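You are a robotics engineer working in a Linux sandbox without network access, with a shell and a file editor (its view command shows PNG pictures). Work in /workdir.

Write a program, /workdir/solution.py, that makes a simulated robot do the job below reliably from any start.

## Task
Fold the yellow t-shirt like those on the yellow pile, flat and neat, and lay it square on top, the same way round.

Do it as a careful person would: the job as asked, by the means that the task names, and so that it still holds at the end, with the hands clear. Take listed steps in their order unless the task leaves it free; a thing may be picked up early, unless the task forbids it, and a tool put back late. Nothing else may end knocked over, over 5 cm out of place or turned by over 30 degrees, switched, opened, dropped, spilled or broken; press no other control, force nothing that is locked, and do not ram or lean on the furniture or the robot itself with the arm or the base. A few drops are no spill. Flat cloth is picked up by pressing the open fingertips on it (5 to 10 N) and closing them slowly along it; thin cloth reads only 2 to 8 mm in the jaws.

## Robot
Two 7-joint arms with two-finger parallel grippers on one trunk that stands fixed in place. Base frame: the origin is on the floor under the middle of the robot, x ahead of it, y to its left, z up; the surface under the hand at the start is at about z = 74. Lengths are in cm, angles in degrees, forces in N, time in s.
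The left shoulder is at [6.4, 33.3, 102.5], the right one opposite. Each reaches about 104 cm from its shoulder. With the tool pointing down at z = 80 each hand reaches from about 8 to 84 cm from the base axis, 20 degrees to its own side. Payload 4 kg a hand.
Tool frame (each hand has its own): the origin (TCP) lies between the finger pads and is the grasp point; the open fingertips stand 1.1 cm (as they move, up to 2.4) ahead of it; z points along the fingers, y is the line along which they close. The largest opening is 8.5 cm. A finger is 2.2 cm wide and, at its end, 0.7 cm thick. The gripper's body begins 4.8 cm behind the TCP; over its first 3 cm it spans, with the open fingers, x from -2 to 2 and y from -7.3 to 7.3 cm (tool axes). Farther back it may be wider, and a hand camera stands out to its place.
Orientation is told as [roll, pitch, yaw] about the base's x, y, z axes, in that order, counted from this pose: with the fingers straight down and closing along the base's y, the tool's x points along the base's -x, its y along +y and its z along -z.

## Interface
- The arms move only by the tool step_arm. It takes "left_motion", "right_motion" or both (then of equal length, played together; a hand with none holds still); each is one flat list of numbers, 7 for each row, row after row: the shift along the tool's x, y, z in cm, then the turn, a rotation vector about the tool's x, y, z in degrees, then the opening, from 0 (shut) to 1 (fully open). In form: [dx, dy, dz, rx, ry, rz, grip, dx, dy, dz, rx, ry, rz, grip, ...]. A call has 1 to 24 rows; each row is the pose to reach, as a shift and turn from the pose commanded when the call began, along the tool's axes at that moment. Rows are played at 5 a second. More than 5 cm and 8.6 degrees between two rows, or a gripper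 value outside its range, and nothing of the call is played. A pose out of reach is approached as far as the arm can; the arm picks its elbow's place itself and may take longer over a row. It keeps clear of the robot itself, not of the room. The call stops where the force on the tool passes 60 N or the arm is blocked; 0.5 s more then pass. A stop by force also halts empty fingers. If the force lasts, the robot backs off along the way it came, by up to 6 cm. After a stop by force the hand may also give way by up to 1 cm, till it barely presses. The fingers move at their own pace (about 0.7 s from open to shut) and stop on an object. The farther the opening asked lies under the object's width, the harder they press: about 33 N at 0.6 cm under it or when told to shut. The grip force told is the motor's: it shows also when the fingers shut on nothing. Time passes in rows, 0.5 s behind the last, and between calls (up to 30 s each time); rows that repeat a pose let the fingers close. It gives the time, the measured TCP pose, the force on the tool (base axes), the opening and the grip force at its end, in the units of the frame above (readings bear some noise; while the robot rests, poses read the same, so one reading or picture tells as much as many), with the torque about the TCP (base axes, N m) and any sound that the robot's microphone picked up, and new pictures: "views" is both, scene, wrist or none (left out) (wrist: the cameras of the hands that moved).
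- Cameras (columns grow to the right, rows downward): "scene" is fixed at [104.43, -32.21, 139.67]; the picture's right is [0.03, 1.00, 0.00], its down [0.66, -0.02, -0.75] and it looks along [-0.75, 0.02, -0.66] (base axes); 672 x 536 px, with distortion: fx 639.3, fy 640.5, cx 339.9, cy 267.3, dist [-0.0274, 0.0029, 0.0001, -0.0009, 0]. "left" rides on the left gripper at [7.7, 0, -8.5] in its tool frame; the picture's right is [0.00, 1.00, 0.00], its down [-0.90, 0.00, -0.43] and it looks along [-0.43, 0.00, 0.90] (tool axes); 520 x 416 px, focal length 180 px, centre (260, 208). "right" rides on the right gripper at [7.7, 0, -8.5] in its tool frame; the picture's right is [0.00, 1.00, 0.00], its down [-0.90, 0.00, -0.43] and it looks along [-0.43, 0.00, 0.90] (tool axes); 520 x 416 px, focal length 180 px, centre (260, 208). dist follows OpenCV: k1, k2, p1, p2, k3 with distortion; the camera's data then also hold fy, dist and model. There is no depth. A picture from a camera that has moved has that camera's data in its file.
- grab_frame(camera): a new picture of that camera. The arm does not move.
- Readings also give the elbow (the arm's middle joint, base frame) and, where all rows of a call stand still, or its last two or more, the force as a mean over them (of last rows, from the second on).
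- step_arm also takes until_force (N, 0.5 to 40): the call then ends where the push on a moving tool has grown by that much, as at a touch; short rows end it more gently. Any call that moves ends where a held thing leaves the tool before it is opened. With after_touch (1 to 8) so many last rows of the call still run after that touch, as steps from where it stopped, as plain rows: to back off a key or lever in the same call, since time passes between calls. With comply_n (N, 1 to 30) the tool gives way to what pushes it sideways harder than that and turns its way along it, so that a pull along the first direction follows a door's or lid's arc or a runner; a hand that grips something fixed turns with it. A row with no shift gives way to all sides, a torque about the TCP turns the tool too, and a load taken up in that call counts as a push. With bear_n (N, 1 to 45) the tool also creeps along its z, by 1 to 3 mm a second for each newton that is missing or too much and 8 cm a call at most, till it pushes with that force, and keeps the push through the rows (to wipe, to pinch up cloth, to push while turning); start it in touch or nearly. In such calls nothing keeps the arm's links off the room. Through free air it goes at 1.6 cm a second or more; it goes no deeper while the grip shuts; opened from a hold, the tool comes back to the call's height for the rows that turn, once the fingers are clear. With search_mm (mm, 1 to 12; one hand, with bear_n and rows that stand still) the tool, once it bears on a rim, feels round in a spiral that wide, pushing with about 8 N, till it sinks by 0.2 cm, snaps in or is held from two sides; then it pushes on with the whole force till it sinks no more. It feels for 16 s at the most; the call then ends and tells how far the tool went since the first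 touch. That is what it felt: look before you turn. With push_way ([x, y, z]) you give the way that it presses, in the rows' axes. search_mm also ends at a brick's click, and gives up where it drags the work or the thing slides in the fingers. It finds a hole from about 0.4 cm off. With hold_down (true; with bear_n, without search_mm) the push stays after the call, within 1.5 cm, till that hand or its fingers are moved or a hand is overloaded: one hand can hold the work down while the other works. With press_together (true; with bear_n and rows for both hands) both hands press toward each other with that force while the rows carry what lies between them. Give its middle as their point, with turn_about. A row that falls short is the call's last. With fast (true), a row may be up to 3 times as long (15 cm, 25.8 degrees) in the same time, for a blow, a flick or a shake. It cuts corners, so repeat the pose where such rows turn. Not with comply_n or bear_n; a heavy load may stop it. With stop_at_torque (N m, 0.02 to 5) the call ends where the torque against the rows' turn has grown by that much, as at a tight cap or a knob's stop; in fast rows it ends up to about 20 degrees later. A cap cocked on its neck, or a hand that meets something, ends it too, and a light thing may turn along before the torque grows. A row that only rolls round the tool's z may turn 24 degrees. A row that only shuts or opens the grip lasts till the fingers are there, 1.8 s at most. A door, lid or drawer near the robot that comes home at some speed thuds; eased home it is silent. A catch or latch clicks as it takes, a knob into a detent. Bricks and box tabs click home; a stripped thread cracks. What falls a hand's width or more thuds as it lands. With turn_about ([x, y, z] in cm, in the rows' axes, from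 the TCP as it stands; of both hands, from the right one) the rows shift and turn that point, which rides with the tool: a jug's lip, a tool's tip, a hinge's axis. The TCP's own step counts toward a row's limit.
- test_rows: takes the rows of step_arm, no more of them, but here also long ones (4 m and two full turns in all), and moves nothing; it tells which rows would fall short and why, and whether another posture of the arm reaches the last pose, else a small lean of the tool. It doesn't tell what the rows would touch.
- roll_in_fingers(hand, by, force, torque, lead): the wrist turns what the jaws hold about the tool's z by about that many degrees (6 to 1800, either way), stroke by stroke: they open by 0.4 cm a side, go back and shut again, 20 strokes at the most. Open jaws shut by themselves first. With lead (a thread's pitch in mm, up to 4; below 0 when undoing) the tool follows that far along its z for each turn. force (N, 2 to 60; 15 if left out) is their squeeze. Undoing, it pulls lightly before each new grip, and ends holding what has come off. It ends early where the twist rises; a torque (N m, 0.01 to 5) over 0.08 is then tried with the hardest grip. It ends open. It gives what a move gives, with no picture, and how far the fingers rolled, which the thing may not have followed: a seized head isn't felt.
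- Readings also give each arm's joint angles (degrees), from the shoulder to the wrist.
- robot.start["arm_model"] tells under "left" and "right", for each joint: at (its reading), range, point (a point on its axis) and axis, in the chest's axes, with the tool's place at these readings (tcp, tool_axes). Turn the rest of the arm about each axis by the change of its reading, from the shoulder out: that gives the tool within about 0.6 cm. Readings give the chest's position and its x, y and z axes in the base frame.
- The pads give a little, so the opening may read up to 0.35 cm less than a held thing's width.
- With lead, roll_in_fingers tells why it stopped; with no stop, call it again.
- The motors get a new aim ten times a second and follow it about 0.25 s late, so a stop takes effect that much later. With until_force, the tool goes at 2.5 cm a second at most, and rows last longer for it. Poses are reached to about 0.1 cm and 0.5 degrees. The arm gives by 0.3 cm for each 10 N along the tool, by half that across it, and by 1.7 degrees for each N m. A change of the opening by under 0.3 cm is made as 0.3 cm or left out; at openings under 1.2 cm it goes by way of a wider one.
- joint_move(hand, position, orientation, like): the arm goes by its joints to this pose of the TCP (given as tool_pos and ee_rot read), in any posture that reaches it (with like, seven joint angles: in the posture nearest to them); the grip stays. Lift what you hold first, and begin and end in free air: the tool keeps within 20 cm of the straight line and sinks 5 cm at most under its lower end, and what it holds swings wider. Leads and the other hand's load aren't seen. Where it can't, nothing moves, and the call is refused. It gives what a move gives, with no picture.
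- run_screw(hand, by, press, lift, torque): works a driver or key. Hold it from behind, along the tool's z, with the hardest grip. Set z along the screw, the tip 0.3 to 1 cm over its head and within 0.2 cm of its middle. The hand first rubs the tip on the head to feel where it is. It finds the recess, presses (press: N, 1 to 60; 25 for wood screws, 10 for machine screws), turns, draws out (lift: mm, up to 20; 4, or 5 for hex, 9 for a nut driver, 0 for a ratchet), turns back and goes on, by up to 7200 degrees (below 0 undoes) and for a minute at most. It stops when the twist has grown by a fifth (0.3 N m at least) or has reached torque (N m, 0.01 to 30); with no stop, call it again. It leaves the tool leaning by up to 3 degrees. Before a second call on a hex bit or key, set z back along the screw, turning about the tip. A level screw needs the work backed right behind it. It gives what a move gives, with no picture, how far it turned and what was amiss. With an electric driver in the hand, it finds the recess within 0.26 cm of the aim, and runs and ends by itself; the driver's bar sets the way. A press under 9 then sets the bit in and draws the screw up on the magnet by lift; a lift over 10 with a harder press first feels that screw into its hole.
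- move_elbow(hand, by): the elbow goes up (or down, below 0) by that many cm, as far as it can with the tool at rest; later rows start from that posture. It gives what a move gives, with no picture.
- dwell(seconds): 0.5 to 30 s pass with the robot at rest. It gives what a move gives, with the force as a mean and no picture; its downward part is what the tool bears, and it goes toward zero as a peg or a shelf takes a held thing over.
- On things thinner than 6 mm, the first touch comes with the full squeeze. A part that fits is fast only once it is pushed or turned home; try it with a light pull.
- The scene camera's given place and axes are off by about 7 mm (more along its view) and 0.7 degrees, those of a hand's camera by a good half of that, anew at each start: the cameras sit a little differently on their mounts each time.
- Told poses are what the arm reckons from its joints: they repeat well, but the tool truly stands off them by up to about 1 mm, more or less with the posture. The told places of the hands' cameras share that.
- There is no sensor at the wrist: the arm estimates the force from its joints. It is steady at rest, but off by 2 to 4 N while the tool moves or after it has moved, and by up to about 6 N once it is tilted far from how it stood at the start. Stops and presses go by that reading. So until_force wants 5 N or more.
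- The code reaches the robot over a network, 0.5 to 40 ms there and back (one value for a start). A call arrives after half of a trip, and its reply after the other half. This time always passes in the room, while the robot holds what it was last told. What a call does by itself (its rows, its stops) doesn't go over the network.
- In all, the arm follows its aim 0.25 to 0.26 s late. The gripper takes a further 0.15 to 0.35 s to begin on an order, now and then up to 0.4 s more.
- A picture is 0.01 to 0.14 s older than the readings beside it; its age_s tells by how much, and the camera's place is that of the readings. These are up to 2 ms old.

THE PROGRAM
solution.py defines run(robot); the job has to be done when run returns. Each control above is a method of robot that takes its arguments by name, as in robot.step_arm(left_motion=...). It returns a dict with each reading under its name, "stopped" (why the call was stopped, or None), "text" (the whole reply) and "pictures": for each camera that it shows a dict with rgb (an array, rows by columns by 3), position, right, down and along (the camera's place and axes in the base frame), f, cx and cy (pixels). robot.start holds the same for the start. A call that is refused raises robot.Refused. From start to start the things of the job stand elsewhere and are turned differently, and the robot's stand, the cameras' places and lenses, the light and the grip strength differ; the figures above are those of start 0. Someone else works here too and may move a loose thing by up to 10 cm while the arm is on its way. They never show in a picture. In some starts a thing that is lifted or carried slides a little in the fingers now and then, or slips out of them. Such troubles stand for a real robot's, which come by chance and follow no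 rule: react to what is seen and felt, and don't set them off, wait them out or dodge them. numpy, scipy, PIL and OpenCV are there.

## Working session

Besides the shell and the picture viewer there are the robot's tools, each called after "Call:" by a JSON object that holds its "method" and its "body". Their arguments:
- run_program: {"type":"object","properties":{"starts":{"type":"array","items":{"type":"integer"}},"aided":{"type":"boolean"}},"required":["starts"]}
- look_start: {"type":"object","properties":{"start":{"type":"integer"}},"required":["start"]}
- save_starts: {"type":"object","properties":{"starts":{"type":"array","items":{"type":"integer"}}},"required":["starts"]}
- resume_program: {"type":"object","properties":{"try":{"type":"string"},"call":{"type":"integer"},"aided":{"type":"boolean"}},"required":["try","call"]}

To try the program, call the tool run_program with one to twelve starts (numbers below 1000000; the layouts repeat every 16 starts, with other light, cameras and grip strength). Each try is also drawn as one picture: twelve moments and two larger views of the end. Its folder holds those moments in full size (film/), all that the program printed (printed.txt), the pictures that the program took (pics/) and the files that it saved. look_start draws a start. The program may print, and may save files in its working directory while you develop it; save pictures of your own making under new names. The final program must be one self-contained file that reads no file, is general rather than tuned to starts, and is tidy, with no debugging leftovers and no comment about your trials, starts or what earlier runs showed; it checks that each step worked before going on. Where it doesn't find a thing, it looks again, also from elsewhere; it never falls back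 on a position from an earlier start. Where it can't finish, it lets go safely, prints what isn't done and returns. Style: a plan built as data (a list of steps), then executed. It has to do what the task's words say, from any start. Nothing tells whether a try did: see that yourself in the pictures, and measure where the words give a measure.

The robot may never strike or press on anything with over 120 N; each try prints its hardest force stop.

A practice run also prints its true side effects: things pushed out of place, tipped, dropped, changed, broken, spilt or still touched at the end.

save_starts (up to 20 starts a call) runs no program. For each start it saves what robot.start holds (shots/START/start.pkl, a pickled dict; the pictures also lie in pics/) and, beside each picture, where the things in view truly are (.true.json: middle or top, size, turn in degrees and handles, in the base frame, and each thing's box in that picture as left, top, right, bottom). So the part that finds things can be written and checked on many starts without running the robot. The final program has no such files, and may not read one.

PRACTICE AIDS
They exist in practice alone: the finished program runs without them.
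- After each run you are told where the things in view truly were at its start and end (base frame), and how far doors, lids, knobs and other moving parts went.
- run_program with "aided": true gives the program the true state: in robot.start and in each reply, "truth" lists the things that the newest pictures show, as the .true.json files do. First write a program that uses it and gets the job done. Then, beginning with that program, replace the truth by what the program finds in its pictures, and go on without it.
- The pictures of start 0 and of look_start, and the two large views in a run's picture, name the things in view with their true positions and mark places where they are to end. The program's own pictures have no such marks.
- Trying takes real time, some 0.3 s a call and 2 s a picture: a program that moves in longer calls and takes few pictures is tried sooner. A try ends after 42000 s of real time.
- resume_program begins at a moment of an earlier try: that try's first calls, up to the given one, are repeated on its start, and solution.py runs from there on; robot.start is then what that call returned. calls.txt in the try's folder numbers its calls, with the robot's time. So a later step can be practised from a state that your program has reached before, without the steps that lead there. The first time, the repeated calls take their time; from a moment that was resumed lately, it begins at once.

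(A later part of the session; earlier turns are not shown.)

```bash
cd /workdir; cat dev/c_see.py
```

```text
# ---------------------------------------------------------------- pictures

def project(shot, points):
    """Pixels of points in a picture; far outside it for those that cannot be in it."""
    d = np.asarray(points, float) - np.array(shot["position"])
    depth = d @ shot["along"]
    depth = np.where(depth > 1, depth, np.nan)
    x, y = d @ shot["right"] / depth, d @ shot["down"] / depth
    if "dist" in shot:
        k1, k2, p1, p2, k3 = shot["dist"]
        r = x * x + y * y
        k = np.where(r < 1, 1 + k1 * r + k2 * r ** 2 + k3 * r ** 3, np.nan)
        x, y = x * k + 2 * p1 * x * y + p2 * (r + 2 * x * x), y * k + p1 * (r + 2 * y * y) + 2 * p2 * x * y
    pixels = np.stack([shot["f"] * x + shot["cx"], shot.get("fy", shot["f"]) * y + shot["cy"]], -1)
    return np.nan_to_num(pixels, nan=-99.0).clip(-9999, 9999).astype(np.float32)


def sample(shot, points, image):
    pixels = project(shot, points)
    return cv2.remap(image, pixels[..., 0], pixels[..., 1], cv2.INTER_LINEAR)


def sample_mask(shot, points, mask):
    return sample(shot, points, mask.astype(np.uint8) * 255) > 127


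def channels(shot):
    return cv2.GaussianBlur(shot["rgb"].astype(np.float32), (0, 0), 0.7).transpose(2, 0, 1)


def is_table(shot):
    r, g, b = channels(shot)
    tint = (g - r) / (g + 1)
    green = (g > 1.01 * b) & (b > 0.88 * r)
    sure = green & (tint > 0.08) & (g > 60)
    if not sure.any():
        return sure
    return green & (tint > 0.45 * np.median(tint[sure])) & (g > 0.55 * np.median(g[sure]))


def is_dyed(shot):
    """Pixels of the shirts' strong yellow; in dim light the print's brown passes too."""
    r, g, b = channels(shot)
    return opened((r > 0.97 * g) & (r - b > 0.45 * r) & (r > 30), 1)


def is_print(shot):
    r, g, b = channels(shot)
    dyed, redness, depth = is_dyed(shot), (r - g) / (np.abs(r - b) + 1), (r - b) / (r + 1)
    if not dyed.any():
        return dyed
    return opened(grown(dyed, 20) & (depth > 0.64 * np.median(depth[dyed])) & (redness > np.percentile(redness[dyed], 30) + 0.13), 1)


def is_cloth(shot):
    """Dyed pixels with their blurred rim and the pale spot inside the print."""
    r, g, b = channels(shot)
    brown = is_print(shot)
    dyed = is_dyed(shot) | brown
    return dyed | grown(dyed, 1) & (r - b > 0.3 * r) | grown(brown, 12) & (r > g) & (r - b > 0.1 * r) & (r > 110)


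def disc(radius):
    return cv2.getStructuringElement(cv2.MORPH_ELLIPSE, (2 * radius + 1, 2 * radius + 1))


def opened(mask, radius):
    return cv2.morphologyEx(mask.astype(np.uint8), cv2.MORPH_OPEN, disc(radius)) > 0


def grown(mask, radius):
    return cv2.dilate(mask.astype(np.uint8), disc(radius)) > 0


def outline(mask):
    """Cells (row, column) round the largest patch of a mask."""
    return max(cv2.findContours(mask.astype(np.uint8), cv2.RETR_EXTERNAL, cv2.CHAIN_APPROX_NONE)[0],
               key=cv2.contourArea)[:, 0, ::-1]


def filled(cells, shape):
    return cv2.fillPoly(np.zeros(shape, np.uint8), [np.ascontiguousarray(cells[:, ::-1], np.int32)], 1) > 0


def largest(mask):
    """The largest patch, with its holes filled."""
    return filled(outline(mask), mask.shape) if mask.any() else mask


def hull(mask):
    return filled(cv2.convexHull(np.argwhere(mask).astype(np.int32))[:, 0], mask.shape)


class Grid:
    """Square cells on the table's plane, from the corner `low` to the corner `high`."""

    def __init__(self, low, high, cell):
        self.low, self.cell = np.array(low, float), cell
        self.xy = np.stack(np.meshgrid(*(np.arange(a, b, cell) for a, b in zip(low, high)), indexing="ij"), -1)

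    def read(self, values, xy):
        cells = np.moveaxis((xy - self.low) / self.cell, -1, 0)
        return map_coordinates(values, cells.reshape(2, -1), float, 1, "nearest").reshape(cells.shape[1:])

    def depth(self, mask):
        """Distance to the mask's edge: positive inside it, negative outside."""
        inside, outside = (cv2.distanceTransform(m.astype(np.uint8), cv2.DIST_L2, 5) for m in (mask, ~mask))
        return (inside - outside + 0.5 - mask) * self.cell


ROOM = Grid((0, -150), (160, 110), 0.5)


def table_seen(shots):
    return opened(np.any([sample_mask(s, above(ROOM.xy, 0), is_table(s)) for s in shots], 0), 2)


def front_edge(top):
    """The table's near edge: the direction into the table, and its distance from the base."""
    rim = ROOM.xy[tuple(outline(top).T)]
    best = (0,)
    for into in way(np.arange(-80, 80, 0.5)):
        far = rim @ into
        near = np.percentile(far, 3) + 0.5
        best = max(best, ((np.abs(far - near) < 0.8).sum(), into, near), key=lambda b: b[0])
    return best[1:]


# ---------------------------------------------------------------- garments seen from above

BODY, LENGTH, NECK = 16.0, 44.2, 5.3            # the shirt: half its width, its length, half its collar
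PRINT, EARS = 26.3, 31.1                        # from the hem to the print's middle and to its top
CREASE = 0.045                                  # shading that marks a wrinkle
PATTERN = Grid((-40, -18), (40, 62), 0.5)
HALF_SHIRT = np.array([(BODY, 0), (BODY, 27), (20.5, 26), (24.5, 33.5), (13, 40), (NECK, LENGTH), (2.5, LENGTH - 1.2)])
SILHOUETTE = PATTERN.depth(filled((np.r_[HALF_SHIRT, HALF_SHIRT[::-1] * (-1, 1)] - PATTERN.low) / PATTERN.cell, PATTERN.xy.shape[:2]))


def both_sides(*strokes):
    """Points along strokes (start, end, count) and along their mirror images, as x and y."""
    half = np.concatenate([np.linspace(*stroke) for stroke in strokes])
    return np.concatenate([half, half * (-1, 1)]).T


def flat_shape():
    """The outline of the spread shirt, without its sleeves."""
    return both_sides(((1, 0), (13, 0), 3), ((BODY, 3), (BODY, 13), 3), ((BODY, 17), (BODY, 23), 4),
                      ((13, 40), (NECK, LENGTH - 0.4), 4), ((3, LENGTH - 1.2), (1, LENGTH - 1.4), 2))


def folded_shape(width, length):
    """The outline of the shirt with its sides folded in, from the collar down to this length."""
    return both_sides(((1, 0), (width / 2 - 2, 0), 4), ((width / 2, 2), (width / 2, length - 4), 8),
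                      ((7.5, length - 1.7), (NECK - 0.5, length - 0.2), 3), ((3, length - 0.9), (1, length - 1.1), 2))


class View:
    """The cloth round a place as a picture shows it, mapped onto the level at which it lies."""

    def __init__(self, shot, centre, height, radius, allowed):
        self.grid = Grid(centre - radius, centre + radius, 0.25)
        level = above(self.grid.xy, height)
        allowed, self.brown = allowed(level), sample_mask(shot, level, is_print(shot))
        yellow = largest(opened(sample_mask(shot, level, is_dyed(shot)) & ~self.brown & allowed, 1))
        if self.area(yellow) < 15:
            raise Setback("no cloth is in view")
        self.mask = largest(opened(sample_mask(shot, level, is_cloth(shot)) & allowed & grown(hull(yellow), 3), 1))
        self.print = largest(opened(self.brown & self.mask, 2))
        self.print = hull(self.print) if self.print.any() else self.print
        self.light = np.log(sample(shot, level, channels(shot)[1]) + 5)
        self.depth = cv2.GaussianBlur(self.grid.depth(self.mask), (0, 0), 1.2)
        self.points, self.rim = self.grid.xy[self.mask], self.grid.xy[tuple(outline(self.mask).T)]
        self.centre = self.points.mean(0)
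        self.face_up = self.area(self.print) > 15
        self.emblem = self.grid.xy[self.print].mean(0) if self.face_up else self.centre
        self.image = sample(shot, level, shot['rgb'])  #dev

    def area(self, mask):
        return mask.sum() * self.grid.cell ** 2

    def fit(self, shape, frame, size=(), most=np.inf):
        """The frame and size with which a shape lies on the cloth's edge, and how far the cloth passes its points."""
        def misfit(values):
            return np.minimum(self.grid.read(self.depth, Frame(values[:2], way(values[2])).at(*shape(*values[3:]))), most)

        found = least_squares(misfit, [*frame.origin, angle(frame.up), *size], loss="soft_l1", f_scale=0.5, max_nfev=40)
        return Frame(found.x[:2], way(found.x[2])), found.x[3:], found.fun

    def fit_spread(self, expected):
        """Frame and misfits of a shirt that lies more or less open, turned any way; its collar is expected that way."""
        window, best = Grid((-34, -34), (35, 35), 1).xy, (-np.inf,)
        for up in way(np.arange(0, 360, 7.5)):
            x, y = Frame(-up * LENGTH / 2, up).own(window)
            weights = (np.clip(PATTERN.read(SILHOUETTE, np.stack([x, y], -1)), -4, 2) / 2,
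                       3 * np.clip(7 - np.hypot(x, y - PRINT), 0, 4) / 4, 12 * np.clip(4 - np.hypot(x, y - PRINT + 3), 0, 3) / 3)
            score = sum(cv2.filter2D(mask[::4, ::4].astype(np.float32), -1, weight, borderType=cv2.BORDER_CONSTANT)
                        for mask, weight in zip((self.mask, self.print, self.print & ~self.brown), weights)) + 15 * up @ expected
            middle = self.grid.xy[::4, ::4].reshape(-1, 2)[score.argmax()]
            best = max(best, (score.max(), Frame(middle - up * LENGTH / 2, up)), key=lambda b: b[0])
        frame, _, misfit = self.fit(flat_shape, best[1], most=3)
        return frame, misfit

    def fit_folded(self):
        """Frame, size and a measure of misfit of a folded shirt that shows its print."""
        if not self.face_up:
            raise Setback("no folded shirt shows its print")
        fits = []
        for up in way(np.arange(0, 360, 45)):
            frame, size, misfit = self.fit(folded_shape, Frame(self.emblem - 5 * up, up), (0.6 * 2 * BODY, LENGTH / 2))
            fits.append((frame, size, np.abs(misfit).mean() + apart(frame.at(0, 5), self.emblem) / 5))
        return min(fits, key=lambda fit: fit[2])

    def wrinkles(self, frame, width, low, high):
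        """The share of a patch of plain cloth that is shaded by wrinkles."""
        x, y = frame.own(self.grid.xy)
        plain = ((self.depth > 1.2) & ~grown(self.print, 5)).astype(np.float32)
        fine, broad = (cv2.GaussianBlur(self.light * plain, (0, 0), s) / (cv2.GaussianBlur(plain, (0, 0), s) + 1e-6)
                       for s in (2, 8))
        patch = (plain > 0) & (np.abs(x) < width / 2) & (y > low) & (y < high)
        return (np.abs(fine - broad) > CREASE)[patch].mean() if patch.any() else 1.0

    def grip(self, scores):
        """The point of the rim that scores best, and the direction from there into the cloth."""
        point = self.rim[np.argmax(scores)]
        return point, unit(self.points[apart(self.points, point) < 4].mean(0) - point)

    def sharpness(self):
        """For each point of the rim, how little cloth lies round it."""
        share = cv2.filter2D(self.mask.astype(np.float32), -1, disc(12) / disc(12).sum())
        return 1 - self.grid.read(share, self.rim)

    def extent(self, xy, direction):
        """How far the cloth reaches from a point along a direction."""
        across, along = Frame(xy, direction).own(self.rim)
        near = np.abs(across) < max(0.5, np.abs(across).min() + 0.2)
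        return along[near].max()

    def draw(self, name, frame, shape=None, marks=()):  #dev
        im = self.image[..., ::-1].copy(); px = lambda p: tuple(int(v) for v in ((p - self.grid.low) * 4)[::-1])  #dev
        for p in self.rim[::3]: im[px(p)[::-1]] = (255, 0, 0)  #dev
        if shape is not None:  #dev
            for p in frame.at(*shape): cv2.circle(im, px(p), 1, (0, 0, 255), -1)  #dev
        for p in marks: cv2.circle(im, px(p), 3, (255, 0, 255), 1)  #dev
        X, Y = np.meshgrid(np.arange(-32, 32, 0.2), np.arange(54, -10, -0.2))  #dev
        c = ((frame.at(X, Y) - self.grid.low) * 4).astype(np.float32)  #dev
        cv2.imwrite(name + '.png', cv2.remap(im, c[..., 1], c[..., 0], cv2.INTER_LINEAR))  #dev
```

```bash
cd /workdir; sed -n 1,380p dev/d_job.py
```

```text
# ---------------------------------------------------------------- the table and what stands on it

CORNERS = np.array([(-1, -1), (1, -1), (1, 1), (-1, 1)])
HELD = 0.08                                     # the least opening that means cloth in the jaws
ROUNDING = np.array([0.45, 0.6])                # rounded edges make a pile look this much smaller on each side
PARKED = 2.0                                    # how near to its goal the pile is pushed


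class Bench(Arms):
    """Looks at the table, and keeps track of its free room and of the pile."""

    def __init__(self, robot):
        super().__init__(robot)
        self.shots = [robot.start["pictures"][hand] for hand in HANDS]
        self.into = self.edge = self.inside = self.room = None
        self.pile = self.home = self.half = self.top = None
        self.overlap = np.zeros(2)              # how far a shirt laid on the pile shifts the middle of its outline
        self.misses = 0

    def aside(self):
        """A shift of the viewpoint that changes with every fruitless look."""
        return way(137 * self.misses) * min(6 * self.misses, 14)

    def rest_pose(self, hand):
        heading = angle(self.into) + (20 if hand == "left" else -15)
        return above(SHOULDER[hand][:2] + 52 * way(heading), 32), tool(heading, 12), FULL_OPEN

    def look(self, place, height, hand="right"):
        """A hand's picture from over a place; the other hand, if it is empty, keeps out of it."""
        goals, idle = {hand: view_pose(hand, place, height)}, other(hand)
        if self.opening[idle] > 0 and apart(self.tip(idle), self.rest_pose(idle)[0]) > 3:
            goals[idle] = self.rest_pose(idle)
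        self.travel(goals)
        return self.picture(hand)

    def map_table(self):
        green = table_seen(self.shots)
        cloth = np.any([sample_mask(shot, above(ROOM.xy, 0), is_cloth(shot)) for shot in self.shots], 0)
        self.inside = np.minimum(ROOM.depth(hull(largest(green))), ROOM.xy @ self.into - self.edge)
        self.room = ROOM.depth(~opened((self.inside > 1.5) & ~green & ~grown(cloth, 4), 3))
        cv2.imwrite('map.png', np.dstack([np.clip(self.room * 20, 0, 255), np.clip(self.inside * 20, 0, 255), cloth * 255]).astype(np.uint8))  #dev

    def survey(self):
        seen = table_seen(self.shots[:2])
        if seen.sum() * ROOM.cell ** 2 < 300:
            self.go({hand: view_pose(hand, SHOULDER[hand][:2] + (50, 0) + self.aside(), 55) for hand in HANDS})
            self.shots[:2] = [self.picture(hand) for hand in HANDS]
            raise Setback("the table is not in view")
        self.into, near = front_edge(largest(seen))
        self.edge = near + 1.2                  # the table's green front face makes its edge look nearer
        goals = {}
        for hand, x, y, height in (("left", -18, 25, 46), ("right", -20, 29, 54)):
            foot = SHOULDER[hand][:2] + self.into * (self.edge - SHOULDER[hand][:2] @ self.into)
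            goals[hand] = view_pose(hand, Frame(foot, self.into).at(x, y) + self.aside(), height)
        self.go({hand: self.unwinding(hand, goals[hand]) for hand in HANDS}, goals, fast=True)
        self.shots += [self.picture(hand) for hand in HANDS]
        self.straighten(HANDS)
        self.map_table()

    def back_off(self, shift):
        with suppress(Setback):                 # losing touch may end this move early
            self.go({"right": (self.tip("right") + shift,), "rows": 2})

    def pile_gap(self, xy, pile=None):
        """Distance from the pile, whose shirts do not lie quite flush."""
        x, y = (pile or self.pile).own(xy)
        return np.maximum(np.abs(x) - self.half[0] - 0.5, np.abs(y - 0.6) - self.half[1] - 0.6)

    def free(self, xy):
        return np.minimum(ROOM.read(self.room, xy), self.pile_gap(xy))

    def shirt_view(self, shot, place, radius=42, height=0.4):
        """The cloth on the table, without the pile."""
        eye = np.array(shot["position"])

        def allowed(level):
            sights = [eye + (level - eye) * (TABLE_Z + z - eye[2]) / (level[..., 2:] - eye[2])
                      for z in np.linspace(0, self.top, 4)]
            return (ROOM.read(self.inside, level[..., :2]) > -2) & (self.pile_gap(np.array(sights)[..., :2]) > 0.5).all(0)

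        return View(shot, place, height, radius, allowed)

    def pile_view(self, shot, place, height):
        return View(shot, place, height, 22, lambda level: apart(level[..., :2], place) < 21)

    def find_pile(self):
        """Knows the pile by its print and outline, and feels how high it is."""
        fits, level = [], 5
        for shot in self.shots[-2:]:
            brown = sample_mask(shot, above(ROOM.xy, level), is_print(shot)) & (self.inside > 0)
            count, patches = cv2.connectedComponents(opened(brown, 2).astype(np.uint8))
            for patch in range(1, count):
                with suppress(Setback):
                    fits.append(self.pile_view(shot, ROOM.xy[patches == patch].mean(0), level).fit_folded())
        frame, size, misfit = min(fits, key=lambda fit: fit[2], default=(None, None, np.inf))
        log('   pile candidates', [(r1(f[0].origin), r1(f[1]), round(f[2], 2)) for f in fits])  #dev
        if misfit > 2.5:
            self.misses += 1
            raise Setback("no pile is in view")
        middle = frame.at(0, size[1] / 2)
        self.travel({"right": (above(middle, 17), tool(bearing("right", middle)), 3), "left": self.rest_pose("left")})
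        self.go({"right": (above(middle, 11),)})
        touched = self.go({"right": (above(middle, 1),), "step": 0.5}, until_force=6)
        self.top = self.tip("right")[2] - TABLE_Z
        self.go({"right": (self.tip("right") + 5 * UP,)})
        if not touched or self.top > 10:
            raise Setback("the pile's top was not felt")
        self.half = None
        self.measure_pile(Frame(middle, frame.up))
        self.home = self.pile

    def measure_pile(self, expected):
        """Finds the pile's middle and axes near the expected ones; the first time, also its size."""
        for attempt in range(3):
            place = expected.origin + 5 * attempt * way(120 * attempt)
            shot = self.look(place, self.top + 34 + 5 * attempt)
            with suppress(Setback):
                view = self.pile_view(shot, place, self.top - 1)
                if self.half is None:
                    frame, size, misfit = view.fit_folded()
                else:
                    size = 2 * (self.half - ROUNDING)
                    frame, _, misfit = view.fit(lambda: folded_shape(*size), Frame(expected.at(0, -self.half[1]), expected.up), most=4)
                    misfit = np.median(np.abs(misfit))
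                view.draw(f'v{self.calls:03d}_pile', frame, folded_shape(*size))  #dev
                if misfit < 1.5:
                    self.half = size / 2 + ROUNDING
                    self.pile = Frame(frame.at(*((0, size[1] / 2 + 0.45) - self.overlap)), frame.up)
                    log(f'[{self.calls}] t={self.state["clock"]} pile', r1(self.pile.origin), round(angle(frame.up), 1), 'expected', r1(expected.origin), 'size', r1(size), 'misfit', round(misfit, 2), 'top', round(self.top, 2), 'truth', [(t['centre'], wrap(t['yaw'] + 90)) for k, t in self.truths.items() if k != 'shirt'])  #dev
                    return shot
        raise Setback("the pile is not where it was expected")

    def pushing_side(self, centre, stroke):
        """The normal of the face that a stroke pushes on, and the point beside it where the fingers go down."""
        axis = int(abs(stroke @ self.pile.up) > abs(stroke @ self.pile.right))
        ahead = (self.pile.right, self.pile.up)[axis]
        ahead = ahead * np.sign(stroke @ ahead)
        return ahead, centre - ahead * (self.half[axis] + 3.3)

    def first_stroke(self, goal, room):
        """A push along one of the pile's axes, aslant only as far as friction allows, in the roomier order."""
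        x, y = self.pile.own(goal)

        def cost(centre, end):
            if apart(centre, end) < PARKED:
                return 0
            start = self.pushing_side(centre, end - centre)[1]
            corners = Frame(end, self.pile.up).at(*(CORNERS * self.half).T)
            return (5 + over(11 - ROOM.read(room, start)) ** 2 / 8 + over(27 - apart(start, SHOULDER["right"][:2])) ** 2 / 8
                    + (over(2 - ROOM.read(room, corners)) ** 2 + over(-4 - ROOM.read(self.inside, corners)) ** 2).sum())

        stops = [self.pile.at(np.clip(x, -abs(y) / 5, abs(y) / 5), y), self.pile.at(x, np.clip(y, -abs(x) / 5, abs(x) / 5))]
        least = min(3, max(apart(stop, self.pile.origin) for stop in stops))
        stops = [stop for stop in stops if apart(stop, self.pile.origin) >= least]
        return min(stops, key=lambda stop: cost(self.pile.origin, stop) + cost(stop, goal)) - self.pile.origin

    @staticmethod
    def pushing_pose(place, ahead, backward):
        """Both fingertips stand at the lowest shirt; close to the shoulder the hand rolls aside, and one pushes."""
        choices = tool(angle(ahead), 10, np.array(sorted(range(-40, 41, 5), key=abs)))
        axes = choices[np.argmin(over(strain("right", above(place, 1.3), choices[..., 2]) + 0.3))]
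        if backward or abs(axes[2, 1]) < 0.2:
            return above(place, 1.3), tool(angle(-ahead)) if backward else axes, 4.5
        return above(place + 1.6 * np.sign(axes[2, 1]) * axes[:2, 1], 0.5 + sag(axes)), axes, 2.5

    def push_pile(self, stroke):
        """Slides the pile with the fingertips on its lowest shirt."""
        ahead, start = self.pushing_side(self.pile.origin, stroke)
        backward = abs(wrap(angle(ahead) - bearing("right", start))) > 125
        for extra in (0, 2.5):
            tip, axes, opening = self.pushing_pose(start - extra * ahead, ahead, backward)
            log('   push', r1(self.pile.own(self.pile.origin + stroke)), 'from', r1(start), 'roll', round(np.degrees(np.arcsin(axes[2, 1]))), 'lean', round(np.degrees(np.arcsin(axes[2, 0]))))  #dev
            self.travel({"right": (above(tip[:2], self.top + 13), axes, opening)})
            self.go({"right": (above(tip[:2], self.top + 3), axes)})
            self.go({"right": (tip, axes), "step": 0.5}, until_force=8)
            raised = self.tip("right")[2] - tip[2]
            if raised < 0.7:
                break
        else:
            raise Setback("there is no room for the fingers beside the pile")
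        poses = [self.pushing_pose(start + 2.5 * ahead + share * stroke, ahead, backward) for share in (0, 0.3, 0.6, 1)]
        blocked = self.go(*[{"right": (tip + raised * UP, *rest), "step": 0.5} for tip, *rest in poses], until_force=20)
        self.show(f'pushed, blocked {blocked}'); self.picture('scene')  #dev
        reached = self.tip("right")
        self.back_off(np.r_[-2 * ahead, 1])
        self.measure_pile(Frame(self.pile.origin + stroke + (reached - poses[-1][0])[:2], self.pile.up))
        if blocked:
            raise Setback("the pile does not slide")

    def move_pile(self, goal, shirt=None, near=PARKED):
        """Slides the pile to a place, keeping clear of the shirt in a view."""
        room = self.room if shirt is None else np.minimum(self.room, 4 - shirt.grid.read(shirt.depth, ROOM.xy))
        for _ in range(6):
            if apart(self.pile.origin, goal) < near:
                return
            self.push_pile(self.first_stroke(goal, room))
        raise Setback("the pile does not go where it is pushed")

    def return_pile(self):
        self.move_pile(self.home.origin, near=3)
        if abs(wrap(angle(self.pile.up) - angle(self.home.up))) > 25:
            print("The pile stands turned against how it stood.")


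# ---------------------------------------------------------------- handling cloth

@dataclass
class Grip:
    """A place to pinch, and the direction from the cloth's edge inward."""
    place: np.ndarray
    inward: np.ndarray
    headings: tuple = ()                        # where the hand may face; if given, only the outer finger gathers
    opening: float = 3.2
    least: float = 0.17                         # the opening that means a good hold


def facing(direction):
    """The headings of a hand whose jaws close across this direction."""
    return angle(direction), angle(-direction)


def ramp(drop, drag):
    """The way (distance from its end, height) along which cloth that hangs down by `drop` is laid and dragged."""
    return [(drop + drag, drop + 3), (drop - 3, drop - 4)]


class Hands(Bench):
    """Pinches, lays and lets go of cloth."""

    def holding(self):
        return [hand for hand in HANDS if self.opening[hand] == 0 and HELD <= self.width(hand) < 1.5]

    def check_hold(self, hands):
        if not set(hands) <= set(self.holding()):
            raise Setback("the cloth has slipped from the fingers")

    def press_and_shut(self, low, shifts, clear, press):
        self.go({hand: (low[hand] + clear * UP,) for hand in low})
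        before = {hand: self.push(hand) for hand in low}
        self.go({"step": 0.5, **{hand: (low[hand] - 0.9 * UP,) for hand in low}}, until_force=6)

        def deeper(hand, least):
            return self.tip(hand) - UP * np.clip((press - self.push(hand) + before[hand]) / 18, least, 0.5)

        touch = {h: (round(float(self.tip(h)[2] - low[h][2]), 2), self.push(h)) for h in low}  #dev
        self.go({hand: (deeper(hand, 0.15) - 0.2 * abs(self.axes(hand)[2, 0]) * UP,) for hand in low})
        mid = {h: self.push(h) for h in low}  #dev
        deep = {hand: deeper(hand, 0) for hand in low}
        self.go({hand: (deep[hand],) for hand in low},
                {"rows": 3, **{hand: (deep[hand] + shifts[hand], None, 1.5) for hand in low}},
                {hand: (None, None, 0) for hand in low}, {hand: (deep[hand] + shifts[hand] + 2.5 * UP,) for hand in low})
        for h in low: log(f'   pinch {h} at {r1(low[h])} head {wrap(heading_of(self.axes(h))):.0f} lean {np.degrees(np.arcsin(self.axes(h)[2,0])):.0f} shift {np.linalg.norm(shifts[h]):.1f} touch {touch[h]} F {before[h]} {mid[h]} width {self.width(h)} t={self.state["clock"]}')  #dev

    def pinch(self, grips, rest=0.35, clear=1.0):
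        """Pinches cloth that lies `rest` high and lifts it a little."""
        axes = self.stances({hand: above(grip.place, rest) for hand, grip in grips.items()},
                            {hand: grip.headings or [bearing(hand, grip.place)] for hand, grip in grips.items()}, PINCHING)
        shifts = {hand: axes[hand][:, 1] * (axes[hand][:2, 1] @ grip.inward) * bool(grip.headings) * grip.opening / 2
                  for hand, grip in grips.items()}
        for attempt in range(3):
            low = {hand: above(grip.place + 0.7 * attempt * grip.inward, rest) + heel(axes[hand]) for hand, grip in grips.items()}
            if attempt == 0:
                self.travel({hand: (low[hand] + (clear + 1 + sag(axes[hand])) * UP - 6 * axes[hand][:, 2], axes[hand], grip.opening)
                             for hand, grip in grips.items()})
            else:
                self.go({hand: (low[hand] + clear * UP,) for hand in low},
                        {hand: (None, None, grip.opening) for hand, grip in grips.items()})
            self.press_and_shut(low, shifts, clear, 8 + attempt)
            grips = {hand: grip for hand, grip in grips.items() if self.width(hand) < (grip.least if attempt < 2 else HELD)}
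            if not grips:
                return
        raise Setback("the fingers found no hold")

    def tauten(self, more):
        """Draws the hands apart, by `more` at most, until the cloth between them pulls; gives the span to keep."""
        left, right = (self.tip(hand)[:2] for hand in HANDS)
        self.go({hand: (above(self.tip(hand)[:2], 11),) for hand in HANDS})
        out = unit(right - left) * np.clip(49 - apart(left, right), 1, more) / 2
        taut = self.go({"step": 0.35, "left": (above(left - out, 11),), "right": (above(right + out, 11),)}, until_force=6)
        log(f'   tauten {apart(left, right):.1f} -> {apart(self.tip("left"), self.tip("right")):.1f} taut {taut} F {self.state["left_force"]} {self.state["right_force"]} w {self.width("left")} {self.width("right")}')  #dev
        self.check_hold(HANDS)
        return apart(self.tip("left"), self.tip("right")) - 0.7 * taut

    def lay(self, ends, trail, path, rest, manner, support=0.0, pace=3.5):
        """Hangs what both hands hold at the start of a path (see ramp) and lays it down along that,
        so that it trails from the hands, which come to `ends`, in the direction `trail`."""
        left, right = (self.tip(hand) for hand in HANDS)
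        line = ends["right"] - ends["left"]
        turn = wrap(angle(line) - angle(right - left))
        low = self.stances({hand: above(ends[hand], support + rest) for hand in HANDS},
                           {hand: [heading_of(self.axes(hand)) + turn] for hand in HANDS}, manner)
        descent, high = [], low
        for back, height in [(0, rest), (3, rest + 2)] + path[::-1]:
            tips = {hand: above(ends[hand] + trail * back, support + height + sag(low[hand]) * (height < 8)) for hand in HANDS}
            if height > 8:
                high = self.stances(tips, {hand: [heading_of(low[hand])] for hand in HANDS}, ALOFT, high)
            descent.insert(0, {"step": pace if back else pace / 2, **{hand: (tips[hand], high[hand]) for hand in HANDS}})
        start, goal, ascent = (left + right) / 2, (tips["left"] + tips["right"]) / 2, []
        for rise, share, step in ((0.45, 0.2, 4.5), (0.95, 0.55, 4.5), (1, 1, pace + 1)):
            centre = start + (goal - start) * (share, share, rise)
            span = np.interp(rise, (0, 1), (apart(left[:2], right[:2]), np.linalg.norm(line)))
            half = np.r_[way(angle(line) - turn * (1 - share)) * span / 2, 0]
            ascent.append({"step": step, **{hand: (centre + sign * half, between(self.axes(hand), high[hand], share))
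                                            for hand, sign in zip(HANDS, (-1, 1))}})
        for legs in filter(None, (ascent + [{"rows": round(11 / pace)}], descent[1:-3], descent[-3:])):
            self.go(*legs)
            self.check_hold(HANDS)
            if support: self.picture('scene'); self.picture('left'); self.picture('right'); self.show('zigzag')  #dev
        self.show(f'laid, turn {turn:.0f}')  #dev

    def let_go(self, strokes, opening=3.2):
        """Opens, the finger on the cloth's side staying where it is, smooths the pinched edge by a stroke, and rises."""
        jaws = {hand: self.axes(hand)[:, 1] * (1, 1, 0) for hand in strokes}
        wide = {hand: self.tip(hand) + jaws[hand] * (jaws[hand][:2] @ unit(strokes[hand])) * opening / 2 for hand in strokes}
        ends = {hand: wide[hand] + np.r_[strokes[hand], 0.1] for hand in strokes}
        self.go({hand: (None, None, 1.4) for hand in strokes}, {"rows": 2, **{hand: (wide[hand], None, opening) for hand in strokes}},
                {"step": 1.5, **{hand: (ends[hand],) for hand in strokes}},
                {hand: (ends[hand] + 4 * UP - 3 * self.axes(hand)[:, 2],) for hand in strokes})


# ---------------------------------------------------------------- the job

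HALF = 22.2                                     # from the hem to the cross fold
LINE = -7.5                                     # the halved shirt is carried along this line
ZIGZAG = [(-3, 34), (15.6, 15.5), (8, 10)]      # the way (see ramp) along which it is laid on the pile
PATS = [(6.3, -5), (6.3, 4.5), (-6.3, 4.5), (-6.3, -5)]

# Parts of the shirt: how far from the hem they are held, and what hangs lowest from them.
LEVEL = {"hem": 3.5, "shoulder": 39.0, "sleeve": 35.0}
TAIL = {"hem": "sleeve", "waist": "sleeve", "sleeve": "hem", "shoulder": "hem", "neck": "hem", None: "hem"}

# Where the hands work on the shirt, in its axes: the left hand, the right hand, their height.
FLAT_STATIONS = [((-8.5, 36), (-2, -3), 0), ((-12, 34), (-13, 6), 0), ((-14, 3), (14, 3), 0), ((-14, 52), (14, 52), 44),
                 ((-13, 39), (13, 39), 0), ((-13, -9), (13, -9), 42), ((-14.5, HALF), (14.5, HALF), 0)]
DIAGONAL_STATIONS = [((23, 0), (-23, 0), 0), ((23, 34), (-23, 34), 30)]
HALVED_STATIONS = [((-14.5, HALF), (14.5, HALF), 0), ((-14.5, 48), (14.5, 48), 25),
                   ((LINE, HALF + 2), (LINE, 41), 0), ((LINE, HALF + 2), (LINE, 41), 20)]
PILE_STATIONS = [((LINE, -9.5), (LINE, 7), 7.5), ((9, -9.5), (9, 7), 23)]

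# Points of the shirt's right half, and the free room that the cloth or a hand needs there.
FLAT_ROOM = [(0, 0, 3), (BODY, 0, 3), (BODY, 15, 3), (22.5, 33, 1.5), (12, 42, 3), (0, LENGTH, 3), (4, 15, 3), (7, 29, 3),
             (14, 2, 7.5), (13, 39, 7.5), (10, 50, 0), (10, -6, 0)]
DIAGONAL_ROOM = [(23, 0, 8), (0, 0, 3), (0, 14, 3), (20, 14, 2), (10, 27, 6), (0, 28, 5)]
HALVED_ROOM = [(0, HALF, 3), (14.5, HALF, 7.5), (22.5, 33, 1), (8, 33, 3), (BODY, LENGTH, 3), (7, LENGTH, 7.5), (12, 49, 0)]


def cramping(frames, needs, room, most=np.inf):
    """A cost for shirts in these frames lacking the free room that they need."""
    return sum(over(min(need, most) - room(frames.at(sign * x, y))) ** 2 / 4 for x, y, need in needs for sign in (-1, 1))


def reaching(frames, stations):
    """A cost for the arms reaching the stations in these frames."""
    return sum(effort(hand, frames.at(*at), height) for *ats, height in stations for hand, at in zip(HANDS, ats))


class Job(Hands):
    """The steps of the plan."""

    def __init__(self, robot):
        super().__init__(robot)
        self.place = self.spot = self.parking = self.waiting = None
        self.shirt = self.view = self.edges = None
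        self.parts = {}                         # what part of the shirt each hand took last
        self.lead = None, "neck"                # where to pick the shirt up (None: by its sharpest tip), and what part that is
        self.aligned = False                    # whether it last hung with its side seams at its edges
        self.stacked = False                    # whether it may lie on the pile

    def rank(self, frames, stations, needs, cost, count):
        """The best frames to work in and their costs, by reach, by the room on the table and between the arms."""
        cost = (cost + reaching(frames, stations) / 3 + cramping(frames, needs, lambda xy: ROOM.read(self.room, xy))
                + 2 * cramping(frames, needs, lambda xy: ROOM.read(self.inside, xy), 3))
        best = np.argsort(cost)[:count]
        frames = Frame(frames.origin[best], frames.up[best])
        return frames, cost[best] + sum(crowding(frames.at(*left), frames.at(*right), height) for left, right, height in stations) / 3

    def best_frame(self, frames, stations, needs, cost):
        frames, cost = self.rank(frames, stations, needs, cost + cramping(frames, needs, self.pile_gap), 200)
```

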